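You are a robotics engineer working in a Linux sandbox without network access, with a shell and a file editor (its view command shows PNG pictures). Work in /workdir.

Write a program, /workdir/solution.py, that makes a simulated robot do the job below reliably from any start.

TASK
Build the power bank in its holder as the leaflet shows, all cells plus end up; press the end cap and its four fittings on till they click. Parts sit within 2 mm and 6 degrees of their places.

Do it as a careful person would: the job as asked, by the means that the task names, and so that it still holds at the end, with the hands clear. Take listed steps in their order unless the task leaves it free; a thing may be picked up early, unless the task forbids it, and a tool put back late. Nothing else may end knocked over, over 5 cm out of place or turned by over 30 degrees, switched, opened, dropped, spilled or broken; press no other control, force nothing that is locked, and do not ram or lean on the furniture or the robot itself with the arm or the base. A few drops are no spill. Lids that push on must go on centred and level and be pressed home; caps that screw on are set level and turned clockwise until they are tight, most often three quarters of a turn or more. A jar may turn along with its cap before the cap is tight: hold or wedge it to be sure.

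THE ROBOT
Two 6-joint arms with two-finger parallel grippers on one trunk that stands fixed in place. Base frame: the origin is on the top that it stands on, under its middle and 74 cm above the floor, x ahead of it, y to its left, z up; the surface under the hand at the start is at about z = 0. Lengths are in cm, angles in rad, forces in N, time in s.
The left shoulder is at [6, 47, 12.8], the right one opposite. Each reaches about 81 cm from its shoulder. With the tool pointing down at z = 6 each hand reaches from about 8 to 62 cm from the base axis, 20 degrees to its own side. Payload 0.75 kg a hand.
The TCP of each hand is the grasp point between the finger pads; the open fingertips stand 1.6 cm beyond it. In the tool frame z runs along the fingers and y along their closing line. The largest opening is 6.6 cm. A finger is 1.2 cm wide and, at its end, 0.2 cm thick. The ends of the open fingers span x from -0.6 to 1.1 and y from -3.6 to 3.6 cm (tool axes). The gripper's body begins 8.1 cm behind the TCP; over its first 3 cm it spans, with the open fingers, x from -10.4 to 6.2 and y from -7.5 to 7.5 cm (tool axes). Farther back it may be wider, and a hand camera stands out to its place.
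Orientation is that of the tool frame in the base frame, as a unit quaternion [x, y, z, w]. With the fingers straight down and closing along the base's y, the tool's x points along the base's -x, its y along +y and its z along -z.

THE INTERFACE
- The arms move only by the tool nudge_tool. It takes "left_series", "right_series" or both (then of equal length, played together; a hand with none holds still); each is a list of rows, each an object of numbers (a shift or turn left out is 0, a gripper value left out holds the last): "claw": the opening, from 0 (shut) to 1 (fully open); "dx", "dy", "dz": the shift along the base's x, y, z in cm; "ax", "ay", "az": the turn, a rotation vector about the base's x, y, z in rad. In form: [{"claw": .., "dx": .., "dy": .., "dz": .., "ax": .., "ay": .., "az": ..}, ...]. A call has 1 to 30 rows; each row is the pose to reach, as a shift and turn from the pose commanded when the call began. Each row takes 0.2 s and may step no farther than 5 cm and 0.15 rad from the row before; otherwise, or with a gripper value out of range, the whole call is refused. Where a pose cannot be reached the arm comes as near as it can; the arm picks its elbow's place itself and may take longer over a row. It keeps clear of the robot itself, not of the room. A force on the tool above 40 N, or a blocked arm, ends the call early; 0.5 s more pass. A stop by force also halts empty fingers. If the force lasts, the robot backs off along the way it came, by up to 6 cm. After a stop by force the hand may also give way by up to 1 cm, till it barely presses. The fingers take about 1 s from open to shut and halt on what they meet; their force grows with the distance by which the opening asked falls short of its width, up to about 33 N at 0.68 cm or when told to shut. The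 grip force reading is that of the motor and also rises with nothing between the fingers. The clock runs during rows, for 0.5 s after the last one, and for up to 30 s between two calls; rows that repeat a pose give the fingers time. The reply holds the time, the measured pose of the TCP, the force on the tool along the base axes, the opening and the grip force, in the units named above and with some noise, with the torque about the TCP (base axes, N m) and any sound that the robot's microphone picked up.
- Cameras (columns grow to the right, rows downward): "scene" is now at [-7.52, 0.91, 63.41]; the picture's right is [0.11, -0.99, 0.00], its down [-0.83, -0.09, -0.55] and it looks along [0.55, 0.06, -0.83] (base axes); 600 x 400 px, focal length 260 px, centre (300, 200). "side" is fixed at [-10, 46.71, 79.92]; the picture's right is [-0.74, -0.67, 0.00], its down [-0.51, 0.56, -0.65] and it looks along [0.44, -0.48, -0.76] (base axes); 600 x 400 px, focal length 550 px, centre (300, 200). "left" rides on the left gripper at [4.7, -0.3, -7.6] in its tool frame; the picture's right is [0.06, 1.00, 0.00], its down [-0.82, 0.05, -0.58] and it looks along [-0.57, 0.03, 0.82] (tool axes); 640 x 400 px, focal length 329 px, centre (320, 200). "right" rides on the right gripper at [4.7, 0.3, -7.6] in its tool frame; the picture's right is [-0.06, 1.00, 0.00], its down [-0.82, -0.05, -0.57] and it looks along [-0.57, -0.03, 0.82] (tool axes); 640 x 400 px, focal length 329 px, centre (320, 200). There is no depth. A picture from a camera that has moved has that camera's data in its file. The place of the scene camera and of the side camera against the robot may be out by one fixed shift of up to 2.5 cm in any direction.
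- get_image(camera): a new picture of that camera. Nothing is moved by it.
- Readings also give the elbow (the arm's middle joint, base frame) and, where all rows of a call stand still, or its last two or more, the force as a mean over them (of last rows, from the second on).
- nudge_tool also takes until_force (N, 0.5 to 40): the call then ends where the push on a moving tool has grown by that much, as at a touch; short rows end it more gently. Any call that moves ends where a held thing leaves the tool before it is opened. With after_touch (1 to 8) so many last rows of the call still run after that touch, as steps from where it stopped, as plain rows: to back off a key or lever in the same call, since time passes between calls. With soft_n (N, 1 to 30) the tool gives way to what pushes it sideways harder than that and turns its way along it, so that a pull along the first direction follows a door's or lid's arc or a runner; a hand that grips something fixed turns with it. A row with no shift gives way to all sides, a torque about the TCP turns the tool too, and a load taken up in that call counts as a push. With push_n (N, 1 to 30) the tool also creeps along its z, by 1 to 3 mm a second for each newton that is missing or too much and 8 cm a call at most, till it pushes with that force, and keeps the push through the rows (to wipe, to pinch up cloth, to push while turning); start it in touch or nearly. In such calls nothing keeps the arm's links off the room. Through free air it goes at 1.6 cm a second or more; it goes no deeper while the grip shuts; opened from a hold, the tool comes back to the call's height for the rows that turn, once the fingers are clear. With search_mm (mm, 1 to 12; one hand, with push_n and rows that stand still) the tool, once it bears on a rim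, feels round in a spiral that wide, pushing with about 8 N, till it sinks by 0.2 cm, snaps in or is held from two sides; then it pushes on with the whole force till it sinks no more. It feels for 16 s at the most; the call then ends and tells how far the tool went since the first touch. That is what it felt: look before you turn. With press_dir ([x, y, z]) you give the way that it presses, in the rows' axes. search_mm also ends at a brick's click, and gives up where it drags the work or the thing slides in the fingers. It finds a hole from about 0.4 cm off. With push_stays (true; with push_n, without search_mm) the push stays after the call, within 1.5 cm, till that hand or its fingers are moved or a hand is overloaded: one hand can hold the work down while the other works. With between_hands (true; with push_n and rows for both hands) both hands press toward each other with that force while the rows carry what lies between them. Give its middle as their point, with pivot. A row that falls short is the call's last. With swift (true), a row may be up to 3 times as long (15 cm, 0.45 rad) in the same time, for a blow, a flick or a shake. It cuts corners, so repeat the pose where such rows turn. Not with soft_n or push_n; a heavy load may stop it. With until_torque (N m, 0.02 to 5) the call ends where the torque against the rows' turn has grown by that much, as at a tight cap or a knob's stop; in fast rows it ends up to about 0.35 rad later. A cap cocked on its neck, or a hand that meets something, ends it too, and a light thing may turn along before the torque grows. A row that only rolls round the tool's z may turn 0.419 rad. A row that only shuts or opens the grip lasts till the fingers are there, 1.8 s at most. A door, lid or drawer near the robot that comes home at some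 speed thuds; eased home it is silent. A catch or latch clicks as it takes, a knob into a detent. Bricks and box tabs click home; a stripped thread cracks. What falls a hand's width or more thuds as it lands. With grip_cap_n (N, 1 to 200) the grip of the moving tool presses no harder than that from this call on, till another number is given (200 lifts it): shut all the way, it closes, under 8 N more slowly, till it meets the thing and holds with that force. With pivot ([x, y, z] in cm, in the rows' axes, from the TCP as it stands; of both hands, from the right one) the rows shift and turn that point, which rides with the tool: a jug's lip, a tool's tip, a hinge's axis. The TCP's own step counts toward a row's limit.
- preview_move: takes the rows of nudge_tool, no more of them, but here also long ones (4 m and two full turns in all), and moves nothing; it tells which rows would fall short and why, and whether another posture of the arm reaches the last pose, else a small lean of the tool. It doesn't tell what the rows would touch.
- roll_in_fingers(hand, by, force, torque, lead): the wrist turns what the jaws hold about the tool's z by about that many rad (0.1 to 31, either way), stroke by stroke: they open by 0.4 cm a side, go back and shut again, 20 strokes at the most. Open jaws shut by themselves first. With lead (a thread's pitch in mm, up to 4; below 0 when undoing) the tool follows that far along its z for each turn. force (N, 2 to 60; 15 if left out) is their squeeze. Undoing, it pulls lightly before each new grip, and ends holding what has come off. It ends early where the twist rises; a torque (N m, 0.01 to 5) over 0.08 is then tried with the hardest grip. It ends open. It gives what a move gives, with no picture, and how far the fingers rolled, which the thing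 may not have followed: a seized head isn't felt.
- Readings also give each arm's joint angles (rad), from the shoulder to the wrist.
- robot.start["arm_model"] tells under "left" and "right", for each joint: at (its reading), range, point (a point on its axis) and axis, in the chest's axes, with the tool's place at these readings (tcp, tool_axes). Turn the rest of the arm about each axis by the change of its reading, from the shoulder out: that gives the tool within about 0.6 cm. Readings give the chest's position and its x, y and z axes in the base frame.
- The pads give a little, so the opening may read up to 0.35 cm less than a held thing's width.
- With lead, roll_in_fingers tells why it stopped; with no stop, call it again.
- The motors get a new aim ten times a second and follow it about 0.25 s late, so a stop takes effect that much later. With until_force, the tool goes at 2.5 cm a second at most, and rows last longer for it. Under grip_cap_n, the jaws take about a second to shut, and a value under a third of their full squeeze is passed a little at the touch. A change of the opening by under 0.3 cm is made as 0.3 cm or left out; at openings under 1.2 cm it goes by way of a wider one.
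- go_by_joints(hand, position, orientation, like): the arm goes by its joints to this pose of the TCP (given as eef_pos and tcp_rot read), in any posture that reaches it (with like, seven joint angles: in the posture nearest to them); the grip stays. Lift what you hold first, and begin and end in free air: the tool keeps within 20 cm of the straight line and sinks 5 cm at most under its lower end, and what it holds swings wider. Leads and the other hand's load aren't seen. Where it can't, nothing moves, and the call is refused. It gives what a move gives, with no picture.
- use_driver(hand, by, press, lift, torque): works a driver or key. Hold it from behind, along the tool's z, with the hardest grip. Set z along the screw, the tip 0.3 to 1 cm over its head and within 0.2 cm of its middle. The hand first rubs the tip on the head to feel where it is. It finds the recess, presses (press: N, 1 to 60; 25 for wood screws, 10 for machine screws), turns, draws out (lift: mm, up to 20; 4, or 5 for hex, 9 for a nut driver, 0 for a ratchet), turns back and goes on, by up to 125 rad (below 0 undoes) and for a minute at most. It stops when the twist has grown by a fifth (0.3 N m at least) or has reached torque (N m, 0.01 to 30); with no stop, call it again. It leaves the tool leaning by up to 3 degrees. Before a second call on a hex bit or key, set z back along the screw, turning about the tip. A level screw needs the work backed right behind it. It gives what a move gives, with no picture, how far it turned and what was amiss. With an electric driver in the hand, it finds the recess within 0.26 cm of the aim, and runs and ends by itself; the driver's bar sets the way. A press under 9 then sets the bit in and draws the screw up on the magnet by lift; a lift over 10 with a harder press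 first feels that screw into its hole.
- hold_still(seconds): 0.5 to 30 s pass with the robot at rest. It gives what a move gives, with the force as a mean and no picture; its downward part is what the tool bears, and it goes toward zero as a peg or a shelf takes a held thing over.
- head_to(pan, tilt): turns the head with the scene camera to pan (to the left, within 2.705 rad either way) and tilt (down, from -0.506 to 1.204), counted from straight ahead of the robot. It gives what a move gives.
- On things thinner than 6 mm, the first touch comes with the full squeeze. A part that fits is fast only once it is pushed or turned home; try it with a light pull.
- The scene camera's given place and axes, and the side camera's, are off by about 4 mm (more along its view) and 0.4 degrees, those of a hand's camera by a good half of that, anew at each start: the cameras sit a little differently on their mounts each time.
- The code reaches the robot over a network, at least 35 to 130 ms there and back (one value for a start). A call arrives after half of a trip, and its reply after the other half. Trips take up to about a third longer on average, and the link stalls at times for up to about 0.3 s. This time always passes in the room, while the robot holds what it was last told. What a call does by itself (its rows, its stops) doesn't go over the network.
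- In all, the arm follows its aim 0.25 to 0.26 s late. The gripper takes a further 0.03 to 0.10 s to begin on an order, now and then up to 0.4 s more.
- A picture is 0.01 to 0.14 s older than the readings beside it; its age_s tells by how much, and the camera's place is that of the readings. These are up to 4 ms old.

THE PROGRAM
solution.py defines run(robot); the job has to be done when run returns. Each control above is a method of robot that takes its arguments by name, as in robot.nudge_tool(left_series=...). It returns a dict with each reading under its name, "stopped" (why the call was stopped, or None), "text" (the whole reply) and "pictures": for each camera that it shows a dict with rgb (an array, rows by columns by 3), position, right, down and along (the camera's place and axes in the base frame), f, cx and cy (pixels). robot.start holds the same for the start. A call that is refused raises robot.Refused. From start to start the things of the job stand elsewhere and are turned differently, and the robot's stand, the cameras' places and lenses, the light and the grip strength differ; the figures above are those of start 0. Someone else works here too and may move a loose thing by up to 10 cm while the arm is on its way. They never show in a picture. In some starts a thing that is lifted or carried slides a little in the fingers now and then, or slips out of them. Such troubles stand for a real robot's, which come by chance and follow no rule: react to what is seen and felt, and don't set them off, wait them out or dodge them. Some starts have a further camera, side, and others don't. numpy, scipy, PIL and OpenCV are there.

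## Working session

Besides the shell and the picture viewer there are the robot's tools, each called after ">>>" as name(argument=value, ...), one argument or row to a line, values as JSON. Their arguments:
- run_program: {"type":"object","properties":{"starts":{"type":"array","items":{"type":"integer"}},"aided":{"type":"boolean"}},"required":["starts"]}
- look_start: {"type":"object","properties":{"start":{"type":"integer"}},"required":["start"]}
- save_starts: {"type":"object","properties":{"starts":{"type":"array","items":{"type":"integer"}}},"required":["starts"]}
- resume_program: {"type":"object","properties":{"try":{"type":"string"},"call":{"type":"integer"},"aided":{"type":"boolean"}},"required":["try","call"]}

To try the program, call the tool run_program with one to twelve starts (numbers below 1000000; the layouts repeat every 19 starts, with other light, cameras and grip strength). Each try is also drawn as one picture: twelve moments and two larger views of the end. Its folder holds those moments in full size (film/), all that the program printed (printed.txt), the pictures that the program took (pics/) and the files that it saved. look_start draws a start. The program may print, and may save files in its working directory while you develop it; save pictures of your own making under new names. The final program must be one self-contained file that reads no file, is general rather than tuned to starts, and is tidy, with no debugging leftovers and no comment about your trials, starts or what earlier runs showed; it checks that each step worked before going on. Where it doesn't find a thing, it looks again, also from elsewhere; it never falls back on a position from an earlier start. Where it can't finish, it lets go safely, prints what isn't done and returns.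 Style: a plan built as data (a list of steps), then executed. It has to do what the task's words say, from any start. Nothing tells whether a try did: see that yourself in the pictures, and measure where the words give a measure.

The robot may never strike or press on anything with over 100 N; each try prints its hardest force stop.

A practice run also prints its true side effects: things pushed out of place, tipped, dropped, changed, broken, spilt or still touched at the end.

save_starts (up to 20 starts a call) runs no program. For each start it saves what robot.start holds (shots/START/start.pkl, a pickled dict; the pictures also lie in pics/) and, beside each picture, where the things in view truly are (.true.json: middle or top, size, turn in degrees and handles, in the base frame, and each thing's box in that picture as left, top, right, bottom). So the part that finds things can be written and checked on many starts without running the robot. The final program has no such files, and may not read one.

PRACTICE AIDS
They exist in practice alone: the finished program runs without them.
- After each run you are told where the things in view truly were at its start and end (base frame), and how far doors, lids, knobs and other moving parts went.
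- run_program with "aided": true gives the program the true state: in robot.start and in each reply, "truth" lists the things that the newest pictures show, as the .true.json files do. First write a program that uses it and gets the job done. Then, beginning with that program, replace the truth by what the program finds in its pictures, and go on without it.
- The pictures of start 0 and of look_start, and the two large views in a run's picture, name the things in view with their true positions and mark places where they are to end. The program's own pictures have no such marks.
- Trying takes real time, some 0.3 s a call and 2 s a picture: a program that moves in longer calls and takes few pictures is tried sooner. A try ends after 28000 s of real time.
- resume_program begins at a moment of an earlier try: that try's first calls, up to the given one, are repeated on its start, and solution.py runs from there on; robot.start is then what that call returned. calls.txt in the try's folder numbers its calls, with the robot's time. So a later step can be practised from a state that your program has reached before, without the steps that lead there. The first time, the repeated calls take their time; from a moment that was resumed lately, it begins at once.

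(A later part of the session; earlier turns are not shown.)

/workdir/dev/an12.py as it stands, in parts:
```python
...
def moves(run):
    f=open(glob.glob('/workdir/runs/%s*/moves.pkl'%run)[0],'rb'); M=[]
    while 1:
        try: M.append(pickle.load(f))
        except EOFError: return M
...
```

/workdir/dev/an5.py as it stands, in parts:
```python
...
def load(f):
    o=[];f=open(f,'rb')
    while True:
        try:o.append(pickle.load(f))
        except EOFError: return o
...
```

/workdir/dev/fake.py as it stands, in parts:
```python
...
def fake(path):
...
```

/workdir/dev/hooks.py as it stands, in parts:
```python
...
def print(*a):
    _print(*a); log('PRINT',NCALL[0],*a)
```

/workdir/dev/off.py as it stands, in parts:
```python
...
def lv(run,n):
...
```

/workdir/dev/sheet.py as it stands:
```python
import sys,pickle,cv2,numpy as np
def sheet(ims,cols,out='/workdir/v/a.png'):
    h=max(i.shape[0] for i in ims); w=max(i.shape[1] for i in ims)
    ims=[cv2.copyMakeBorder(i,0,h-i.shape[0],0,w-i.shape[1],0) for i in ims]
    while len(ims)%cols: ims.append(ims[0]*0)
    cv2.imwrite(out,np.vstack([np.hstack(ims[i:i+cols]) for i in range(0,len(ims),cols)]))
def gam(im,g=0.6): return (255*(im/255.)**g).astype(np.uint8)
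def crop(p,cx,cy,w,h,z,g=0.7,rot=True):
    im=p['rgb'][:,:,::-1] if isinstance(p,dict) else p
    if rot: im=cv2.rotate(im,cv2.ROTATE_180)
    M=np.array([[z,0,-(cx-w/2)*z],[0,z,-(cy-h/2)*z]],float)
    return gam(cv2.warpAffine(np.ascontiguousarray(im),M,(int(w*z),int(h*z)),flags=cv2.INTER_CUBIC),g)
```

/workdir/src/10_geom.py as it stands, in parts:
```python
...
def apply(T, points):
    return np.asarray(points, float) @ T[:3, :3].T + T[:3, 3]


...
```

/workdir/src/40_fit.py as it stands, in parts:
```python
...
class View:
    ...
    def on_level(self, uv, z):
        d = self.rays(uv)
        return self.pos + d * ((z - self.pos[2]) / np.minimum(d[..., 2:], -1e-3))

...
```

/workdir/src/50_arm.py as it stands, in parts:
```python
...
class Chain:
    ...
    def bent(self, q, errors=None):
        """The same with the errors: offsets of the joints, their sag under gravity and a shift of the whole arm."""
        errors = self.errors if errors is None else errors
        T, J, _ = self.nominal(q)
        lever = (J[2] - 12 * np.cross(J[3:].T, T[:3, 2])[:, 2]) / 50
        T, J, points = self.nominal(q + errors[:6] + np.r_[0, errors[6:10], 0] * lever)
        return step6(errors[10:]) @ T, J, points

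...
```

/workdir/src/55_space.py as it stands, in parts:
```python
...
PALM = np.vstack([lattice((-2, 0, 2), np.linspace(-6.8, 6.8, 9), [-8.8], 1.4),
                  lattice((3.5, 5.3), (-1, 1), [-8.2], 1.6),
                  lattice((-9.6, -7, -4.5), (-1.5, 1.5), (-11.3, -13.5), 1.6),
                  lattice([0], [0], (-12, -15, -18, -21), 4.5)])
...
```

```bash
cd /workdir; sed -n '/PICK 574/,/PICK 585/p' runs/048_start148/log.txt | cut -c1-330; ls runs/048_start148 runs/048_start148/pics | head -80; cat dev/raw.py; cat dev/x_flip.py
```

```text
 PICK 574 contact strip left [40.91 41.97  0.16] tilt 180 gap 1.4 tool z [ 0.44 -0.56 -0.71]
  locate 576 contact strip agree 0.85 moved [-0.5  0.1  0.2] mm [ 0.  -0.1  0.2] deg at [40.86 41.97  0.32] tilt 179.9
  locate 578 contact strip agree 0.88 moved [ 0.3 -0.2  0.4] mm [ 0. -0.  0.] deg at [40.9  41.95  0.36] tilt 179.9
  locate 578 contact strip agree 0.96 moved [ 0.1 -0.2  1. ] mm [ 1.6 -2.7  0.2] deg at [40.91 41.93  0.46] tilt 176.8
  locate 578 contact strip agree 0.87 moved [-0.4  0.1  0.2] mm [ 0.   0.  -0.2] deg at [40.89 41.96  0.31] tilt 180.0
  locate 581 contact strip agree 0.81 moved [-0.6  0.5  0.3] mm [-0.  -0.   0.2] deg at [40.83 42.01  0.35] tilt 180.0
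   creep 582 T z 2.95 err [ 2.9 -3.7  3.5] mm [-1.1 -0.3  0.6] deg F [3.9, -13.8, 14.0]
   creep 583 T z 2.25 err [ 1.4 -3.9  2.8] mm [-0.6 -0.   0.1] deg F [5.6, -20.4, 17.0]
   call 584 {} {'stopped': 'stopped in row 3 (left hand): the force on the tool passed its limit at 40 N (the readings are from after the stop); the commanded pose is now the measured one', 'stopped in row 3 (left hand)': 'the force on the tool passed its limit at 40 N (the readings are from after the stop); the commanded pose i
PRINT 584 the hand met something; trying again
 PICK 585 contact strip left [40.83 42.01  0.21] tilt 180 gap 1.4 tool z [ 0.44 -0.55 -0.71]
runs/048_start148:
calls.txt
f574.pkl
f666.pkl
f809.pkl
f816.pkl
f825.pkl
film
film.png
log.txt
moves.pkl
o0543.jpg
o0545.jpg
o0548.jpg
o0556.jpg
o0559.jpg
o0572.jpg
o0574.jpg
o0576.jpg
o0578.jpg
o0581.jpg
o0587.jpg
o0589.jpg
o0592.jpg
o0599.jpg
o0601.jpg
o0604.jpg
o0611.jpg
o0613.jpg
o0616.jpg
o0622.jpg
o0624.jpg
o0627.jpg
o0636.jpg
o0638.jpg
o0641.jpg
o0649.jpg
o0652.jpg
o0664.jpg
o0666.jpg
o0668.jpg
o0670.jpg
o0673.jpg
o0681.jpg
o0683.jpg
o0685.jpg
o0688.jpg
o0712.jpg
o0714.jpg
o0716.jpg
o0718.jpg
o0721.jpg
o0735.jpg
o0737.jpg
o0739.jpg
o0742.jpg
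o0765.jpg
o0767.jpg
o0769.jpg
o0771.jpg
o0774.jpg
o0788.jpg
o0791.jpg
o0804.jpg
o0807.jpg
o0809.jpg
o0811.jpg
o0814.jpg
o0816.jpg
o0818.jpg
o0820.jpg
o0823.jpg
o0825.jpg
o0827.jpg
o0829.jpg
o0832.jpg
o0834.jpg
pics
printed.txt
s7.pkl
exec(open('/workdir/dev/off.py').read())
ims=[overlay(lv(sys.argv[1],int(n)),[],z=1) for n in sys.argv[2:]]
for im,n in zip(ims,sys.argv[2:]): cv2.putText(im,n,(5,20),0,.7,(0,0,255),2)
if len(ims)%2: ims.append(ims[0]*0)
cv2.imwrite('/workdir/v/show.jpg',np.vstack([np.hstack(ims[i:i+2]) for i in range(0,len(ims),2)]),[1,92])
FLIP=(SPACER,STRIP,GAUGE,CAP)
@wrap_method(Builder,'do')
def _(old,self,step):
    global rests_after
    if step.kind in FLIP:
        real=rests_after; t=[t for t in self.all(step.kind) if not t.built][0]; k=t.kind
        def hack(thing,axis,point,righting):
            if not righting: return real(thing,axis,point,righting)
            if k is GAUGE: return [k.resting(spin(EX,np.pi))] if thing.T[2,2]<.5 else [k.resting(spin(EX,s*np.pi/2)) for s in (1,-1)]*bool(abs(axis[0])>.9)
            return [shift(x=0.8*point[0])@k.resting(spin(EY,-105*DEG*np.sign(point[0])))]*(abs(point[0])>4)
        rests_after=hack; self.tries=0
        try:
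            def ways(righting): return ((m,s) for m in self.ranked(self.shifting_moves(t,righting)) for s in self.spots(m,self.goal(step)))
            def good(m,s):
                T=t.T; t.T=s@m.turn; r=next(ways(True),None); t.T=T; return r
            while t.T[2,2]>-.9:
                move,spot=next(ways(True),None) or next(w for w in ways(False) if good(*w))
                self.pick(move); self.set_down(move,spot)
        except Trouble as e: print('HACK',e)
        rests_after=real
        self.fallen.add(k); self.things.remove(t); self.search([np.r_[t.middle[:2],1.]])
    return old(self,step)
```

View /workdir/runs/048_start148/film.png

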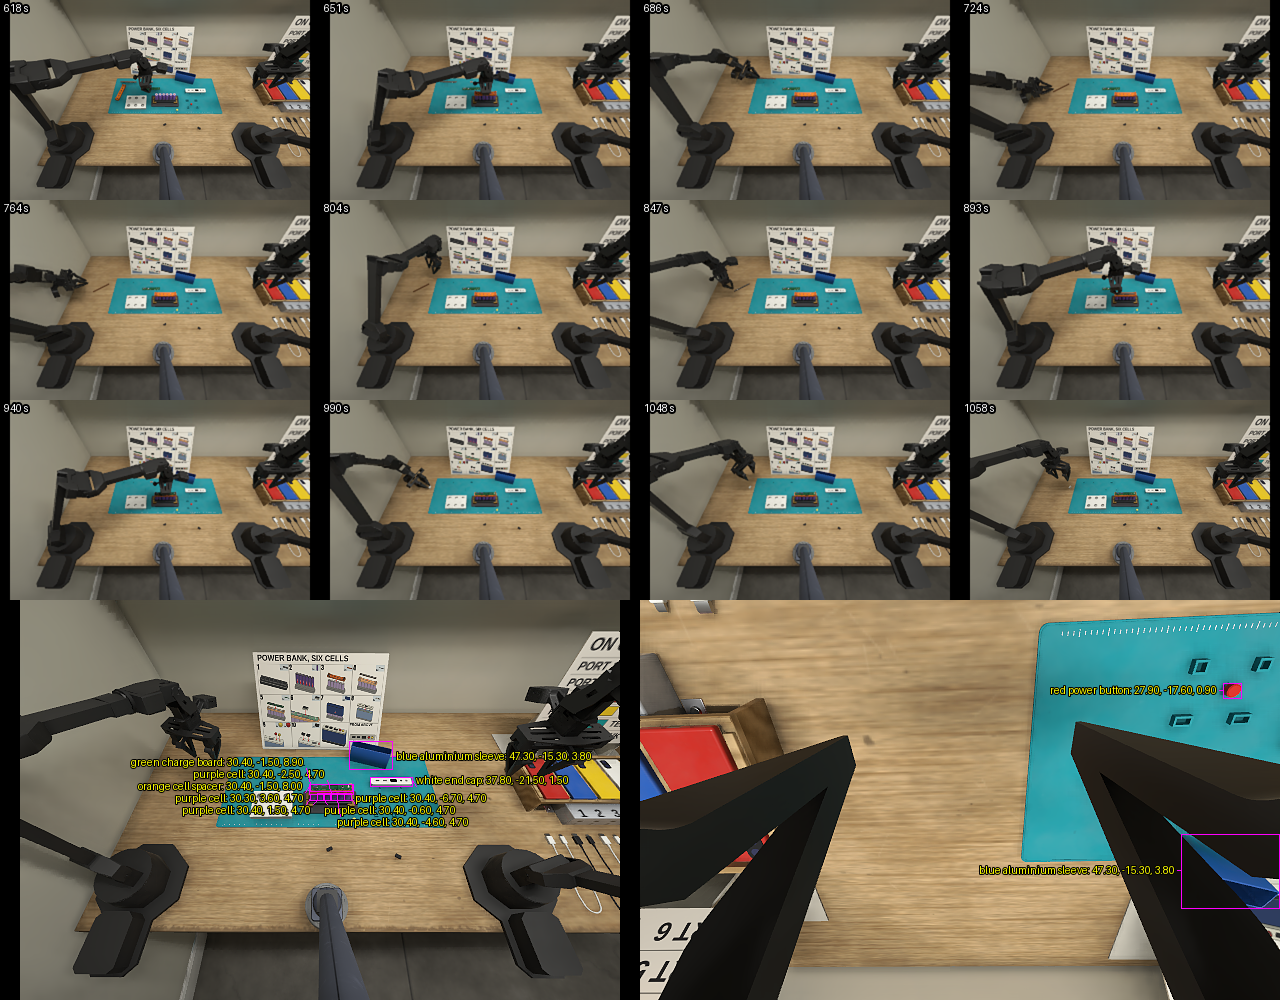

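```bash
cd /workdir; python dev/raw.py 048_start148 581 804 807 809 814 816; cat dev/off.py | head -60
```

```text
"""offline helpers: exec the src files, load stored views"""
import glob,pickle,sys
sys.path.insert(0,'/workdir/dev')
for _f in sorted(glob.glob('/workdir/src/*.py')): exec(compile(open(_f).read(),_f,'exec'))
from sheet import sheet,crop
np.set_printoptions(precision=2,suppress=True,linewidth=200)
def kinds(): return {k.name:k for k in globals().values() if isinstance(k,Kind)}
def lv(run,n):
    d=pickle.load(open(sorted(glob.glob('/workdir/runs/%s*/v%04d.pkl'%(run,n)),key=len)[0],'rb'))
    rgb=cv2.imdecode(d['png'],1); v=View(dict(rgb=rgb,f=d['f'],cx=rgb.shape[1]/2,cy=rgb.shape[0]/2,right=EX,down=EY,along=EZ,position=(0,0,0)),d['T'])
    if d['side']!='scene': v.hand=Fingers(v,d['mount'],d['width'])
    K=kinds(); th=[]
    for name,size,T,built in d['things']:
        t=Thing(K.get(name) or Kind(name,size,[]),T); t.built=built; th.append(t)
    v.things=th; v.held=None if d['held'] is None else th[d['held']]; v.tool=d['tool']; v.n=n; v.d=d
    return v
def numbers(run): return sorted(int(f[-8:-4]) for f in glob.glob('/workdir/runs/%s*/v*.pkl'%run))
def v6(g): return '%s mm %s deg'%(np.round(g[:3]*10,1),np.round(g[3:]/DEG,1))
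def overlay(view,edges,z=2,rot=True,g=.7):
    im=(np.clip(view.rgb[:,:,::-1],0,1)**g*255).astype(np.uint8); im=cv2.resize(im,None,fx=z,fy=z,interpolation=cv2.INTER_CUBIC)
    for e in edges:
        if not len(e): continue
        e.measure(2.0); uv=e.project()[0]; err=e.misfit()[0]
        for p,r,s in zip(uv,err,e.sure):
            q=(p+.5)*z-.5
            cv2.circle(im,(int(q[0]*16),int(q[1]*16)),16,(0,255,0) if s>0 and abs(r)<.6 else (0,255,255) if s>0 and abs(r)<1.2 else (0,0,255),-1,cv2.LINE_AA,4)
    return cv2.rotate(im,cv2.ROTATE_180) if rot else im
def around(view,im,point,w,h,z=2,rot=True):
    u,v=(view.project(point)+.5)*z
    if rot: u,v=im.shape[1]-u,im.shape[0]-v
    return cv2.getRectSubPix(im,(w,h),(float(u),float(v)))
```

View /workdir/v/show.jpg

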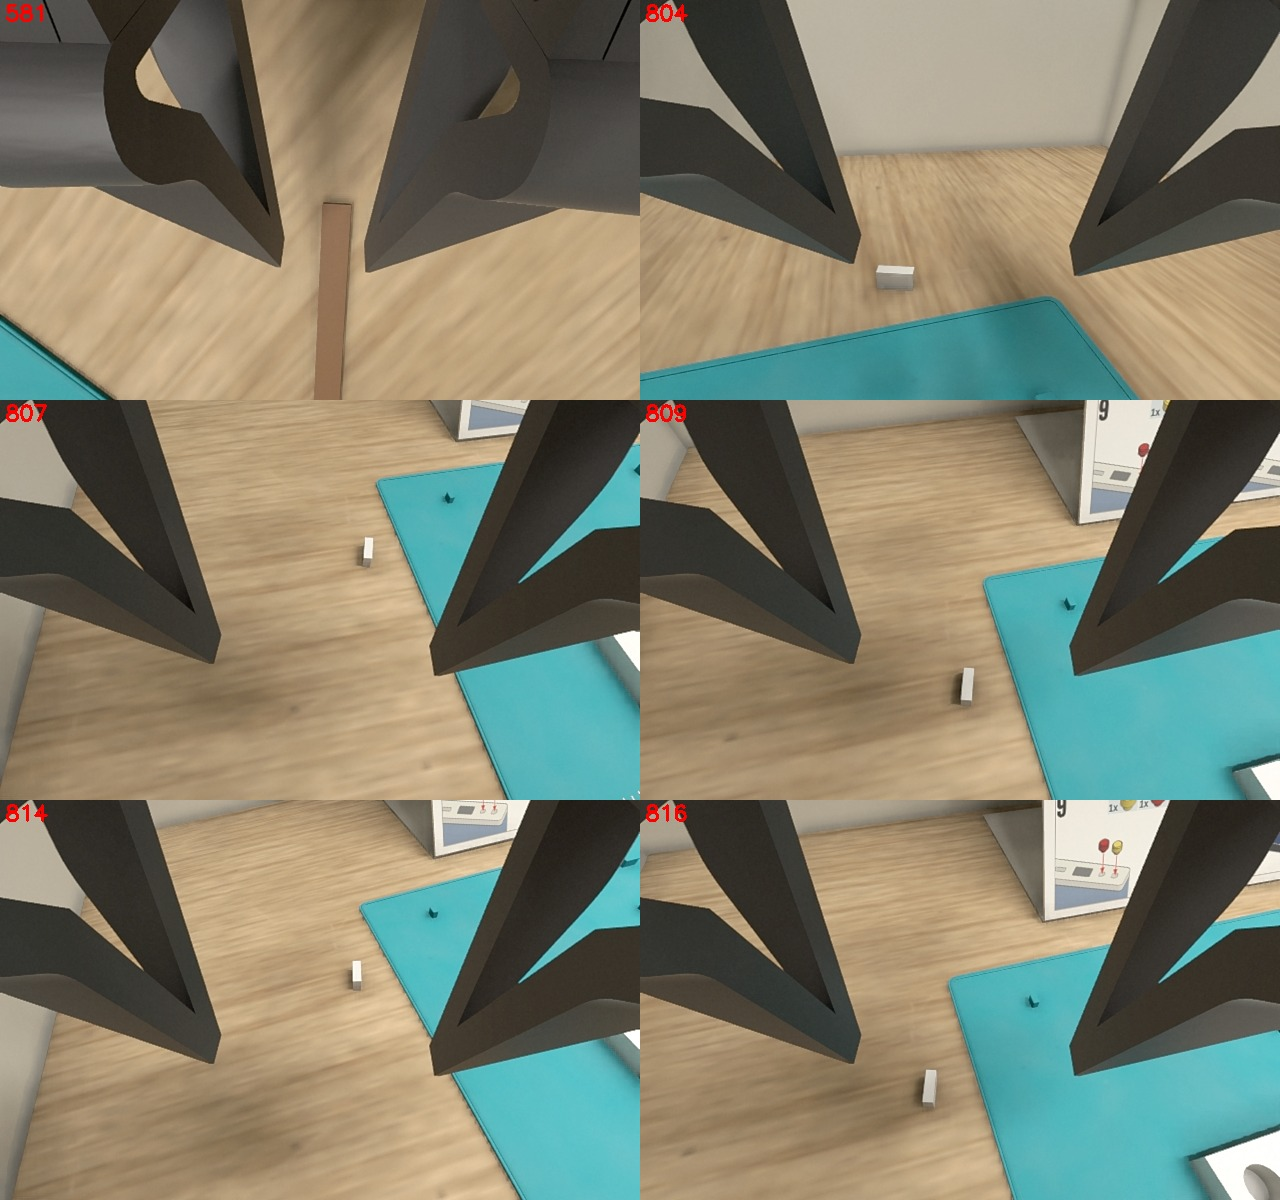

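```bash
cd /workdir; sed -n '575,640p' runs/048_start148/calls.txt | cut -c1-200 | head -30; cat dev/fake.py | head -70; cat dev/hooks.py | head -90
```

```text
575 719.6 s nudge_tool
576 719.6 s get_image
577 721.3 s nudge_tool
578 721.4 s get_image
579 724.2 s nudge_tool
580 725.6 s nudge_tool
581 725.6 s get_image
582 727.0 s nudge_tool
583 728.3 s nudge_tool
584 729.7 s nudge_tool
585 731.7 s nudge_tool
586 734.6 s nudge_tool
587 734.7 s get_image
588 736.4 s nudge_tool
589 736.4 s get_image
590 739.3 s nudge_tool
591 740.6 s nudge_tool
592 740.7 s get_image
593 742.1 s nudge_tool
594 743.5 s nudge_tool
595 744.6 s nudge_tool
596 745.8 s nudge_tool
597 747.8 s nudge_tool
598 750.8 s nudge_tool
599 750.8 s get_image
600 752.5 s nudge_tool
601 752.6 s get_image
602 755.4 s nudge_tool
603 756.8 s nudge_tool
604 756.8 s get_image
"""offline Builder from a saved state"""
exec(open('/workdir/dev/off.py').read())
class Fake:
    def __init__(s): s.start=pickle.load(open('/workdir/shots/0/start.pkl','rb'))
def fake(path):
    s=pickle.load(open(glob.glob('/workdir/runs/'+path)[0],'rb')); r=Fake()
    b=Builder(r,Counter(x.kind for x in PLAN)); r.start.update(s['model']); K=kinds()
    for a in b.arms: a.chain=Chain(r.start['arm_model'][a.side],shift(z=12.8))
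    for name,size,T,built in [x for x in s['things'] if x[0] in K]:
        t=Thing(K[name],T); t.built=built; b.things.append(t)
    for a,(e,m,sl,f,h,g) in zip(b.arms,s['arms']):
        a.chain.errors,a.mount=e,m; a.q=a.chain.posture(b.home(a))
    b.one(MAT).T[2,3]=0
    return b
import pickle, time, traceback
np.set_printoptions(precision=2,suppress=True,linewidth=200)
LOG=open('log.txt','w'); MOVES=open('moves.pkl','wb'); PICS=[]; T0=time.time(); NCALL=[0]
def log(*a):
    LOG.write(' '.join(str(x) for x in a)+'\n'); LOG.flush()
def v6(g): return '%s mm %s deg'%(np.round(g[:3]*10,1),np.round(g[3:]/DEG,1))
def draw(view,edges,name):
    z=2; im=(np.clip(view.rgb[:,:,::-1],0,1)**.7*255).astype(np.uint8); im=cv2.resize(im,None,fx=z,fy=z,interpolation=cv2.INTER_CUBIC)
    for e in edges:
        if not len(e): continue
        e.measure(2.0); uv=e.project()[0]; err=e.misfit()[0]
        for p,r,s in zip(uv,err,e.sure):
            q=(p+.5)*z-.5
            cv2.circle(im,(int(q[0]*16),int(q[1]*16)),16,(0,255,0) if s>0 and abs(r)<.6 else (0,255,255) if s>0 and abs(r)<1.2 else (0,0,255),-1,cv2.LINE_AA,4)
    cv2.imwrite(name,cv2.rotate(im,cv2.ROTATE_180),[1,85])
_send=Arm.send
def send(self,rows,width=None,**how):
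    q0=self.q; r=_send(self,rows,width); NCALL[0]+=1; o=self.reply
    pickle.dump((NCALL[0],self.side,np.array(rows),q0,self.q,torques(self),self.chain.bent(q0)[1],o['t'],bool(o['stopped']),how),MOVES); MOVES.flush()
    extra={k:v for k,v in o.items() if not k.startswith(('left','right','chest','head','text','pictures','truth')) and k!='t' and not k.startswith('stops') and v}
    if extra or how: log('   call',NCALL[0],how,extra,'F',o[self.side+'_force'])
    return r
Arm.send=send
_view=Arm.view
LASTPOSE={}; QUIET=[0]; BENCH=[None]; LAST=[None]
def flush(v=None):
    if v is not None: draw(v,v.drawn,'o%04d.jpg'%v.n)
def view(self):
    v=_view(self); NCALL[0]+=1; v.n=NCALL[0]; v.side=self.side; v.drawn=[]; b=BENCH[0]
    pickle.dump(dict(png=cv2.imencode('.png',np.round(v.rgb*255).astype(np.uint8))[1],T=v.T,f=v.f,mount=self.mount,width=self.width,tool=self.T,side=self.side,
        held=b.things.index(self.held) if self.held else None,things=[(t.kind.name,t.kind.size,t.T,t.built) for t in b.things]),open('v%04d.pkl'%v.n,'wb'))
    return v
Arm.view=view
_init=Bench.__init__
def init(self,robot): _init(self,robot); BENCH[0]=self; START0[0]=robot.start
Bench.__init__=init
_refine=refine
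def refine(pairs,*a,**k):
    e=_refine(pairs,*a,**k); v=pairs[-1][0]
    if hasattr(v,'n') and not QUIET[0]: v.drawn=[x for x in v.drawn if not any(x.body is y.body for y in e)]+[x for x in e if x.view is v]
    return e
def torques(a):
    J=a.chain.nominal(a.q)[1]; return J.T@np.r_[np.array(a.reply[a.side+'_force'])/100,a.reply[a.side+'_moment']]
_steer=Arm.steer
def steer(self,T,point,turning=False,gain=1.):
    r=_steer(self,T,point,turning,gain); log('   creep',NCALL[0],'T' if turning else ' ','z %.2f'%T[2,3],'err',v6(-r),'F',self.reply[self.side+'_force']); return r
Arm.steer=steer
_locate=Bench.locate
def locate(self,views,things,*a,**k):
    T=things[0].T; r=_locate(self,views,things,*a,**k)
    if QUIET[0]: return r
    flush(views[-1]); LASTPOSE[id(things[0])]=things[0].T
    log('  locate',views[-1].n,things[0].kind.name,'agree %.2f'%r,'moved',v6(gap6(T,things[0].T)),'at',things[0].pos,'tilt %.1f'%(tilt_of(things[0].T)/DEG)); return r
Bench.locate=locate
_cg=Builder.check_grip
def check_grip(self,arm,view,*a,**k):
    g=arm.grip; r=None
    try: r=_cg(self,arm,view,*a,**k)
    finally:
        e=Edges(view,arm.held,self.things); view.drawn=[x for x in view.drawn if x.body is not arm.held]+[e]; flush(view)
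        log('  grip',view.n,r,'agree %.2f'%e.agreement(),'moved',v6(gap6(np.eye(4),pose(-PAD)@arm.grip@inv(g)@pose(PAD))),'w',arm.width)
    return r
Builder.check_grip=check_grip
KINDS={k.name:k for k in (MAT,WALL,LEAFLET,RACK,HOLDER,BASE,CELL,SPACER,STRIP,BOARD,GAUGE,SLEEVE,CAP,RED,YELLOW,COVER)}
def save(b,name,**more):
    al=b.others(UNSEEN)
    pickle.dump(dict(things=[(t.kind.name,t.kind.size,t.T,t.built) for t in al[2:]],
        arms=[(a.chain.errors,a.mount,a.slack,a.full,al.index(a.held) if a.held else None,a.grip) for a in b.arms],
        model={k:START0[0][k] for k in ('arm_model',)},n=NCALL[0],head=b.head,**more),open(name,'wb'))
    log('SAVED',name,'call',NCALL[0])
START0=[None]
def restore(robot,cls=None):
    import base64
    s=pickle.loads(base64.b64decode(STATE)); st=robot.start
    for k,v in s['model'].items(): st[k]=v
    pics=st.setdefault('pictures',{})
    n=0
    for side in ('left','right'):
        if side not in pics: pics[side]=robot.get_image(camera=side)['pictures'][side]; n+=1
    START0[0]=st
    b=Builder(robot,Counter(x.kind for x in PLAN)); NCALL[0]=s['n']+n; b.head=s['head']
    for name,size,T,built in s['things']:
        t=Thing(KINDS.get(name) or Kind(name,size,[]),T); t.built=built and name!='holder'; b.things.append(t)
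    for a,(e,m,sl,f,h,g) in zip(b.arms,s['arms']):
        a.chain.errors,a.mount,a.slack,a.full,a.grip=e,m,sl,f,g; a.held=None if h is None else b.things[h]
    b.one(MAT).T[2,3]=0
    return b,s

def wrap_method(cls,name):
    def deco(f):
```

```bash
cd /workdir; cat > dev/an60.py <<'E'
exec(open('/workdir/dev/fake.py').read())
b=fake('048_start148/f574.pkl'); arm=b.arms[0]
f=open('runs/048_start148/moves.pkl','rb')
while True:
    try: n,side,rows,q0,q,tq,J,t,st,how=pickle.load(f)
    except EOFError: break
    if side=='left' and (579<=n<=585 or 630<=n<=634 or n in (546,547,555,567)):
        T,_,j=arm.chain.bent(q)
        pts=apply(T,PALM[:,:3]); 
        print(n,st,'tcp',T[:3,3],'elbow',j[2],'wrist',j[4],'palm y %.1f'%(pts[:,1]+PALM[:,3]).max(),'q',q, 'elb %.1f'%(abs(arm.chain.shoulder[1]) + (8.0 - 30.6 * np.sin(q[1] + 0.2)) * np.sin(q[0]) + 3 * abs(np.cos(q[0]))))
v=lv('048_start148',807)
for uv in ((20,330),(60,170),(80,85)):
    print(v.on_level(np.array([640-uv[0],400-uv[1]],float),0))
v=lv('048_start148',804)
for uv in ((205,155),(460,146)):
    print(v.on_level(np.array([640-uv[0],400-uv[1]],float),0))
E
python dev/an60.py; ls shots | head -30
```

```text
546 False tcp [45.41 29.9   5.98] elbow [22.39 45.91 38.6 ] wrist [45.85 44.36 19.96] palm y 49.5 q [0.07 0.37 1.87 0.97 1.08 1.08] elb 49.4
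547 False tcp [45.69 30.28  4.55] elbow [23.21 45.96 38.06] wrist [46.09 44.58 18.7 ] palm y 49.7 q [0.06 0.4  1.87 0.97 1.06 1.04] elb 49.4
555 False tcp [45.9  30.55  5.7 ] elbow [22.98 46.08 38.23] wrist [46.66 44.82 19.85] palm y 49.9 q [0.06 0.39 1.83 0.94 1.11 1.11] elb 49.5
567 False tcp [41.65 41.3  11.3 ] elbow [11.36 48.76 42.86] wrist [31.14 55.26 21.26] palm y 60.4 q [-0.31 -0.01  2.38  1.43  0.97 -2.21] elb 49.2
579 False tcp [36.96 46.01  4.74] elbow [12.08 49.93 42.63] wrist [28.22 57.72 18.56] palm y 62.7 q [-0.45  0.03  2.47  1.2   0.86  0.89] elb 49.2
580 False tcp [36.95 46.33  3.68] elbow [12.88 50.33 42.42] wrist [28.26 57.78 17.75] palm y 62.8 q [-0.45  0.06  2.48  1.22  0.84  0.86] elb 49.6
582 False tcp [37.25 46.47  3.29] elbow [13.3  50.53 42.29] wrist [28.19 57.75 17.26] palm y 62.7 q [-0.45  0.07  2.48  1.26  0.82  0.82] elb 49.8
583 False tcp [37.1  46.44  2.52] elbow [13.91 50.8  42.1 ] wrist [28.2  57.68 16.63] palm y 62.7 q [-0.45  0.1   2.49  1.27  0.8   0.79] elb 50.1
584 True tcp [36.95 46.36  1.85] elbow [14.48 51.04 41.91] wrist [28.24 57.61 16.06] palm y 62.6 q [-0.44  0.12  2.49  1.28  0.8   0.77] elb 50.4
585 False tcp [36.79 46.43 10.47] elbow [ 6.93 47.44 43.37] wrist [28.26 57.59 24.87] palm y 62.5 q [-0.44 -0.16  2.4   0.99  0.96  1.22] elb 46.8
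630 False tcp [37.13 46.43  1.82] elbow [14.69 51.21 41.82] wrist [28.16 57.74 15.82] palm y 62.7 q [-0.45  0.13  2.49  1.31  0.8   0.73] elb 50.5
631 True tcp [36.98 46.38  1.32] elbow [15.12 51.41 41.66] wrist [28.17 57.73 15.39] palm y 62.7 q [-0.45  0.14  2.49  1.31  0.8   0.73] elb 50.7
632 False tcp [36.84 46.44 10.48] elbow [ 7.11 47.53 43.36] wrist [28.23 57.79 24.68] palm y 62.8 q [-0.45 -0.15  2.4   1.01  0.97  1.21] elb 46.8
633 True tcp [36.21 45.93 10.55] elbow [ 6.63 47.3  43.38] wrist [27.85 57.46 24.76] palm y 62.4 q [-0.44 -0.17  2.41  1.    0.98  1.15] elb 46.7
634 False tcp [36.39 46.04 10.8 ] elbow [ 6.66 47.31 43.38] wrist [28.1  57.56 25.06] palm y 62.5 q [-0.44 -0.17  2.4   0.99  0.99  1.19] elb 46.7
[32.54 59.59  0.  ]
[44.53 59.7   0.  ]
[54.51 59.91  0.  ]
[37.96 60.85 -0.  ]
[73.92 60.28  0.  ]
0
1
10
11
12
13
14
15
16
17
18
2
3
4
5
6
7
8
9
```

```bash
cd /workdir; cat dev/ed.py; grep "locate\|PICK\|FOUND" runs/048_start148/log.txt | sed -n '/PICK 802/,$p' | cut -c1-170; cat dev/show.py; cat dev/dry.py
```

```text
def sub(f,a,b):
    s=open(f).read(); assert s.count(a)==1,(f,s.count(a),a); open(f,'w').write(s.replace(a,b))
def tail(f,a,b):
    s=open(f).read(); assert s.count(a)==1,(f,s.count(a),a); open(f,'w').write(s[:s.index(a)]+b)
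def between(f,a,z,b):
    s=open(f).read(); assert s.count(a)==1,(f,s.count(a),a); i=s.index(a); j=s.index(z,i+len(a)); open(f,'w').write(s[:i]+b+s[j:])
 PICK 802 gauge left [41.03 35.92  0.61] tilt 90 gap 1.4 tool z [ 0.21  0.67 -0.71]
  locate 804 gauge agree 0.43 moved [ 2.3 15.3  0.1] mm [0.  0.  0.2] deg at [41.17 37.16  0.62] tilt 90.0
  locate 809 mat agree 0.78 moved [-1.3  1.   0. ] mm [ 0.  -0.  -0.1] deg at [35.81 -1.1   0.  ] tilt 0.0
  FOUND gauge [41.13 35.87  0.67] z 0.70 tilt 96 yaw -18 ['0.78', '0.82']
 PICK 809 gauge left [41.13 35.87  0.67] tilt 96 gap 1.4 tool z [ 0.01 -0.   -1.  ]
  locate 811 gauge agree 0.49 moved [-1.9 -4.7  0. ] mm [-0.1 -0.1  0.9] deg at [41.03 35.69  0.7 ] tilt 96.0
  locate 816 mat agree 0.77 moved [ 0.1 -0.   0. ] mm [ 0. -0. -0.] deg at [35.82 -1.1   0.  ] tilt 0.0
  FOUND gauge [41.13 36.03  0.72] z 0.75 tilt 97 yaw -18 ['0.70', '0.69']
 PICK 816 gauge left [41.13 36.03  0.72] tilt 97 gap 1.4 tool z [-0.22 -0.67 -0.71]
  locate 818 gauge agree 0.54 moved [-0.2  4.6  0.1] mm [-0.2  0.1  0.7] deg at [41.01 36.21  0.76] tilt 97.0
  locate 820 gauge agree 0.51 moved [ 0.8 -1.3  0.7] mm [-0.4  0.1 -0.3] deg at [41.09 36.08  0.83] tilt 97.4
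  locate 820 gauge agree 0.61 moved [ 0.1 -0.6  2.1] mm [-3.5 -2.7 -1. ] deg at [41.1  36.02  1.04] tilt 99.8
  locate 825 mat agree 0.77 moved [0.1 0.3 0. ] mm [0. 0. 0.] deg at [35.83 -1.07  0.  ] tilt 0.0
  FOUND gauge [41.09 36.08  0.79] z 0.83 tilt 97 yaw -20 ['0.85', '0.80']
 PICK 825 gauge left [41.09 36.08  0.79] tilt 97 gap 1.4 tool z [-0.24 -0.66 -0.71]
  locate 827 gauge agree 0.56 moved [ 0.4  3.8 -0. ] mm [-0.   0.1  1.9] deg at [41.03 36.17  0.83] tilt 97.1
  locate 829 gauge agree 0.52 moved [ 0.6 -1.   0.5] mm [-0.3  0.1  0.4] deg at [41.08 36.07  0.88] tilt 97.4
  locate 829 gauge agree 0.55 moved [ 0.2 -0.3  1.2] mm [-2.8 -2.6 -1.1] deg at [41.1  36.04  1.  ] tilt 99.2
  locate 834 mat agree 0.78 moved [-0.  -0.1  0. ] mm [ 0. -0. -0.] deg at [35.83 -1.08  0.  ] tilt 0.0
import cv2,glob,sys,numpy as np
run=sys.argv[1]; fs=sorted(glob.glob('/workdir/runs/%s*/o*.jpg'%run))
if len(sys.argv)>2: fs=[f for f in fs if str(int(f[-8:-4])) in sys.argv[2:]]
ims=[cv2.resize(cv2.imread(f),None,fx=.6,fy=.6,interpolation=cv2.INTER_AREA) for f in fs[:6]]
for im,f in zip(ims,fs): cv2.putText(im,f[-8:-4],(5,20),0,.7,(0,0,255),2)
if len(ims)%2: ims.append(ims[0]*0)
cv2.imwrite('/workdir/v/show.jpg',np.vstack([np.hstack(ims[i:i+2]) for i in range(0,len(ims),2)]))
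"""kinematic dry run: dry.py first last [perturb]"""
exec(open('/workdir/dev/fake.py').read())
import json,time,traceback
NAMES={'purple cell':CELL,'orange cell spacer':SPACER,'contact strip':STRIP,'green charge board':BOARD,'charge gauge':GAUGE,'blue aluminium sleeve':SLEEVE,'white end cap':CAP,'rubber port cover':COVER,'red power button':RED,'yellow torch lens':YELLOW}
def truth(L):
    out={}
    for f in glob.glob('/workdir/shots/%d/pics/*.true.json'%L):
        for t in json.load(open(f))['things']: out[(t['name'],tuple(t['centre']))]=t
    return list(out.values())
class V: 
    def __init__(s,T): s.T=T; s.pos=T[:3,3]
EV=[]; FALL=sys.argv[-1]=='F'
def follow(self,path,width=None,rest=0):
    self.q=path[-1]; self.width=self.width if width is None else width
    if self.held: self.held.T=self.T@self.grip
    return True
Arm.follow=follow; Arm.view=lambda self: V(self.T@self.mount)
def jaws(self,w): self.width=w
Arm.jaws=jaws
def goto(arm,T,what):
    arm.follow(arm.line(T,0.6))
    if np.linalg.norm(gap6(arm.T,T)[:3])>0.05: EV.append('short:'+what)
class Dry(Builder):
    def locate(s,*a,**k): return 1.
    def settle(s,*a,**k): return 1.
    def track(s,views,view,*a): views.append(view)
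    def watch_grip(s,arm): return arm.view()
    def read_poles(s,cell,views):
        return any(unit(v.pos-apply(cell.T,(0,0,e*6.5)))@(cell.T[:3,2]*(2*e-1))>.4 for v in views for e in (0,1))
    def search(s,place=None):
        while s.gone:
            t=s.gone.pop(); s.things.append(t)
    def pick(s,move):
        s.move,arm,thing=move,move.arm,move.thing; T=thing.T@move.hold
        for at in LOOKS: s.look_at(arm,upright(T),apply(T,PAD),at)
        s.travel(arm,raised(T,3.4),move.span+move.gap); goto(arm,T,'pick'); arm.width=move.span-.15
        arm.held=thing; arm.grip=inv(arm.T)@thing.T; arm.follow(arm.line(raised(arm.T,4),.8))
    def set_down(s,move,goal):
        EV.append('%s(%.0f,%.0f t%.0f)>%s(%.0f,%.0f t%.0f)'%(move.thing.kind.name[:4],*s.was[:2,3],tilt_of(s.was)/DEG,move.arm.side[0],*goal[:2,3],tilt_of(move.turn)/DEG))
        s.travel(move.arm,raised(move.tool_for(goal),2.5)); goto(move.arm,move.tool_for(goal),'set'); s.release(move,1.6)
        if move.thing.middle[2]>4.5:
            move.thing.T=goal; s.gone.append(move.thing); raise Trouble('toppled',move.thing)
    def rearrange(s,thing,goal): s.was=thing.T; return super().rearrange(thing,goal)
    def insert(s,move,step): goto(move.arm,s.aim(move,step),'insert'); move.arm.clicked=True
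    def inspect(s,move,step):
        T=s.goal(step)@move.turn@move.hold
        for at in LOOKS: s.look_at(move.arm,T,apply(T,PAD),at)
def clear(b,t,gap=.5):
    pts=apply(t.T,t.outline())
    return all(o.distance(pts).min()>gap for o in b.things if o is not t and o.kind is not MAT) and in_work_area(pts).all()
def scene(seed,perturb):
    rng=np.random.default_rng(seed); tr=truth(seed%19); b=Dry(Fake(),Counter(x.kind for x in PLAN)); b.gone=[]
    for a in b.arms: a.chain.errors[:6]=rng.normal(size=6)*1.2*DEG; a.q=a.chain.posture(b.home(a))
    h=np.array([t for t in tr if 'board' in t['name']][0]['centre'])-(9.5,9,0); H=flat(h[0],h[1],.3,-np.pi/2)
    for k,T in ((MAT,flat(h[0]+5.4,h[1]-.3,0,-np.pi/2)),(HOLDER,H),(BASE,raised(H,.8)),(RACK,flat(h[0]-1,h[1]+17.5,.3,-np.pi/2))): b.things.append(Thing(k,T))
    b.one(BASE).built=True
    b.things.append(Thing(LEAFLET,flat(h[0]+29.5,h[1]-4,.3,-np.pi/2)@LEAFLET.rests()[0]))
    b.things.append(Thing(WALL,b.one(MAT).T@shift(y=48)))
    def put(k,c,yaw,rest,z=None):
        if z is None: z=.3*(abs(c[0]-b.one(MAT).pos[0])<14 and abs(c[1]-b.one(MAT).pos[1])<34)
        return flat(c[0],c[1],z,yaw)@rest
    for t in tr:
        k=NAMES.get(t['name'])
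        if not k: continue
        if k is CELL and t['tilt']>45: T=put(k,t['centre'],t['yaw']*DEG+np.pi*rng.integers(2),k.rests()[1])
        else: T=put(k,t['centre'],t['yaw']*DEG,k.rests()[0],t['centre'][2]-k.size[2]/2)
        b.things.append(Thing(k,T))
    for k in b.missing():
        while len(b.all(k))<b.wanted[k]:
            t=Thing(k,put(k,(rng.uniform(2,28),rng.uniform(-26,20)),rng.uniform(-3,3),k.rests()[0]))
            if clear(b,t): b.things.append(t)
    for t in b.things[8:]:
        if rng.random()<(perturb if not (FALL and t.kind.falls) else .6):
            T=t.T
            for _ in range(100):
                a=rng.uniform(0,7); c=t.middle[:2]*0+apply(T,(0,0,t.kind.size[2]/2))[:2]+rng.uniform(3,10)*np.array([np.cos(a),np.sin(a)])
                t.T=put(t.kind,c,yaw_of(T)+rng.normal()*(.3 if t.kind.turns==1 else 3),t.kind.rests(FALL)[rng.integers(len(t.kind.rests(FALL)))])
                if clear(b,t): break
                t.T=T
    return b
def drop(b,step,rng):
    ts=[t for t in b.all(step.kind) if not t.built]; t=ts[rng.integers(len(ts))]; T=t.T; H=b.one(HOLDER); a=t.middle[:2]; rs=t.kind.rests(True)
    for _ in range(300):
        c=a+(H.pos[:2]-a)*rng.uniform(0,1)+rng.normal(size=2)*2
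        on=abs(c[0]-b.one(MAT).pos[0])<14 and abs(c[1]-b.one(MAT).pos[1])<34
        t.T=flat(*c,.3*on,yaw_of(T)+rng.normal()*(.3 if t.kind.size[0]>10 else 3))@rs[rng.integers(len(rs))]
        if clear(b,t,.05): return
    t.T=T
def print(*a): EV.append(' '.join(a).replace('; trying again',''))
if __name__=='__main__':
    for seed in range(int(sys.argv[1]),int(sys.argv[2])):
        b=scene(seed,float(sys.argv[3])); EV.clear(); t0=time.time(); res='ok'
        for i,step in enumerate(PLAN):
            if sys.argv[-1]=='D': drop(b,step,np.random.default_rng(seed*100+i))
            try: b.do(step)
            except Trouble as e:
                res='FAIL %d %s '%(i,e)+str([(t.middle.round(1),round(tilt_of(t.T)/DEG),t.T[:2,2].round(1)) for t in b.all(step.kind) if not t.built])
                if sys.argv[-1]!='D': break
                t=min([t for t in b.all(step.kind) if not t.built],key=lambda t:b.one(HOLDER).distance(t.middle[None])[0]); pts=apply(t.T,t.outline())
                sys.stdout.write('DROPFAIL %d %s %s rel %s tilt %.0f near %s | %s\n'%(seed,step.kind.name,EV[-1][:40],(t.middle-b.one(HOLDER).pos).round(1),tilt_of(t.T)/DEG,{o.kind.name:round(float(o.distance(pts).min()),1) for o in b.others(t,*b.all(MAT)) if o.distance(pts).min()<2},EV[-9:-8])); res='had'
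                for a in b.arms: a.held=None
                t.T=b.goal(step); t.built=True
        sys.stdout.write('%d L%d %.0fs %s | %s\n'%(seed,seed%19,time.time()-t0,res,'; '.join('%s%s'%(e,' x%d'%n if n>1 else '') for e,n in Counter(EV).items()))); sys.stdout.flush()
```

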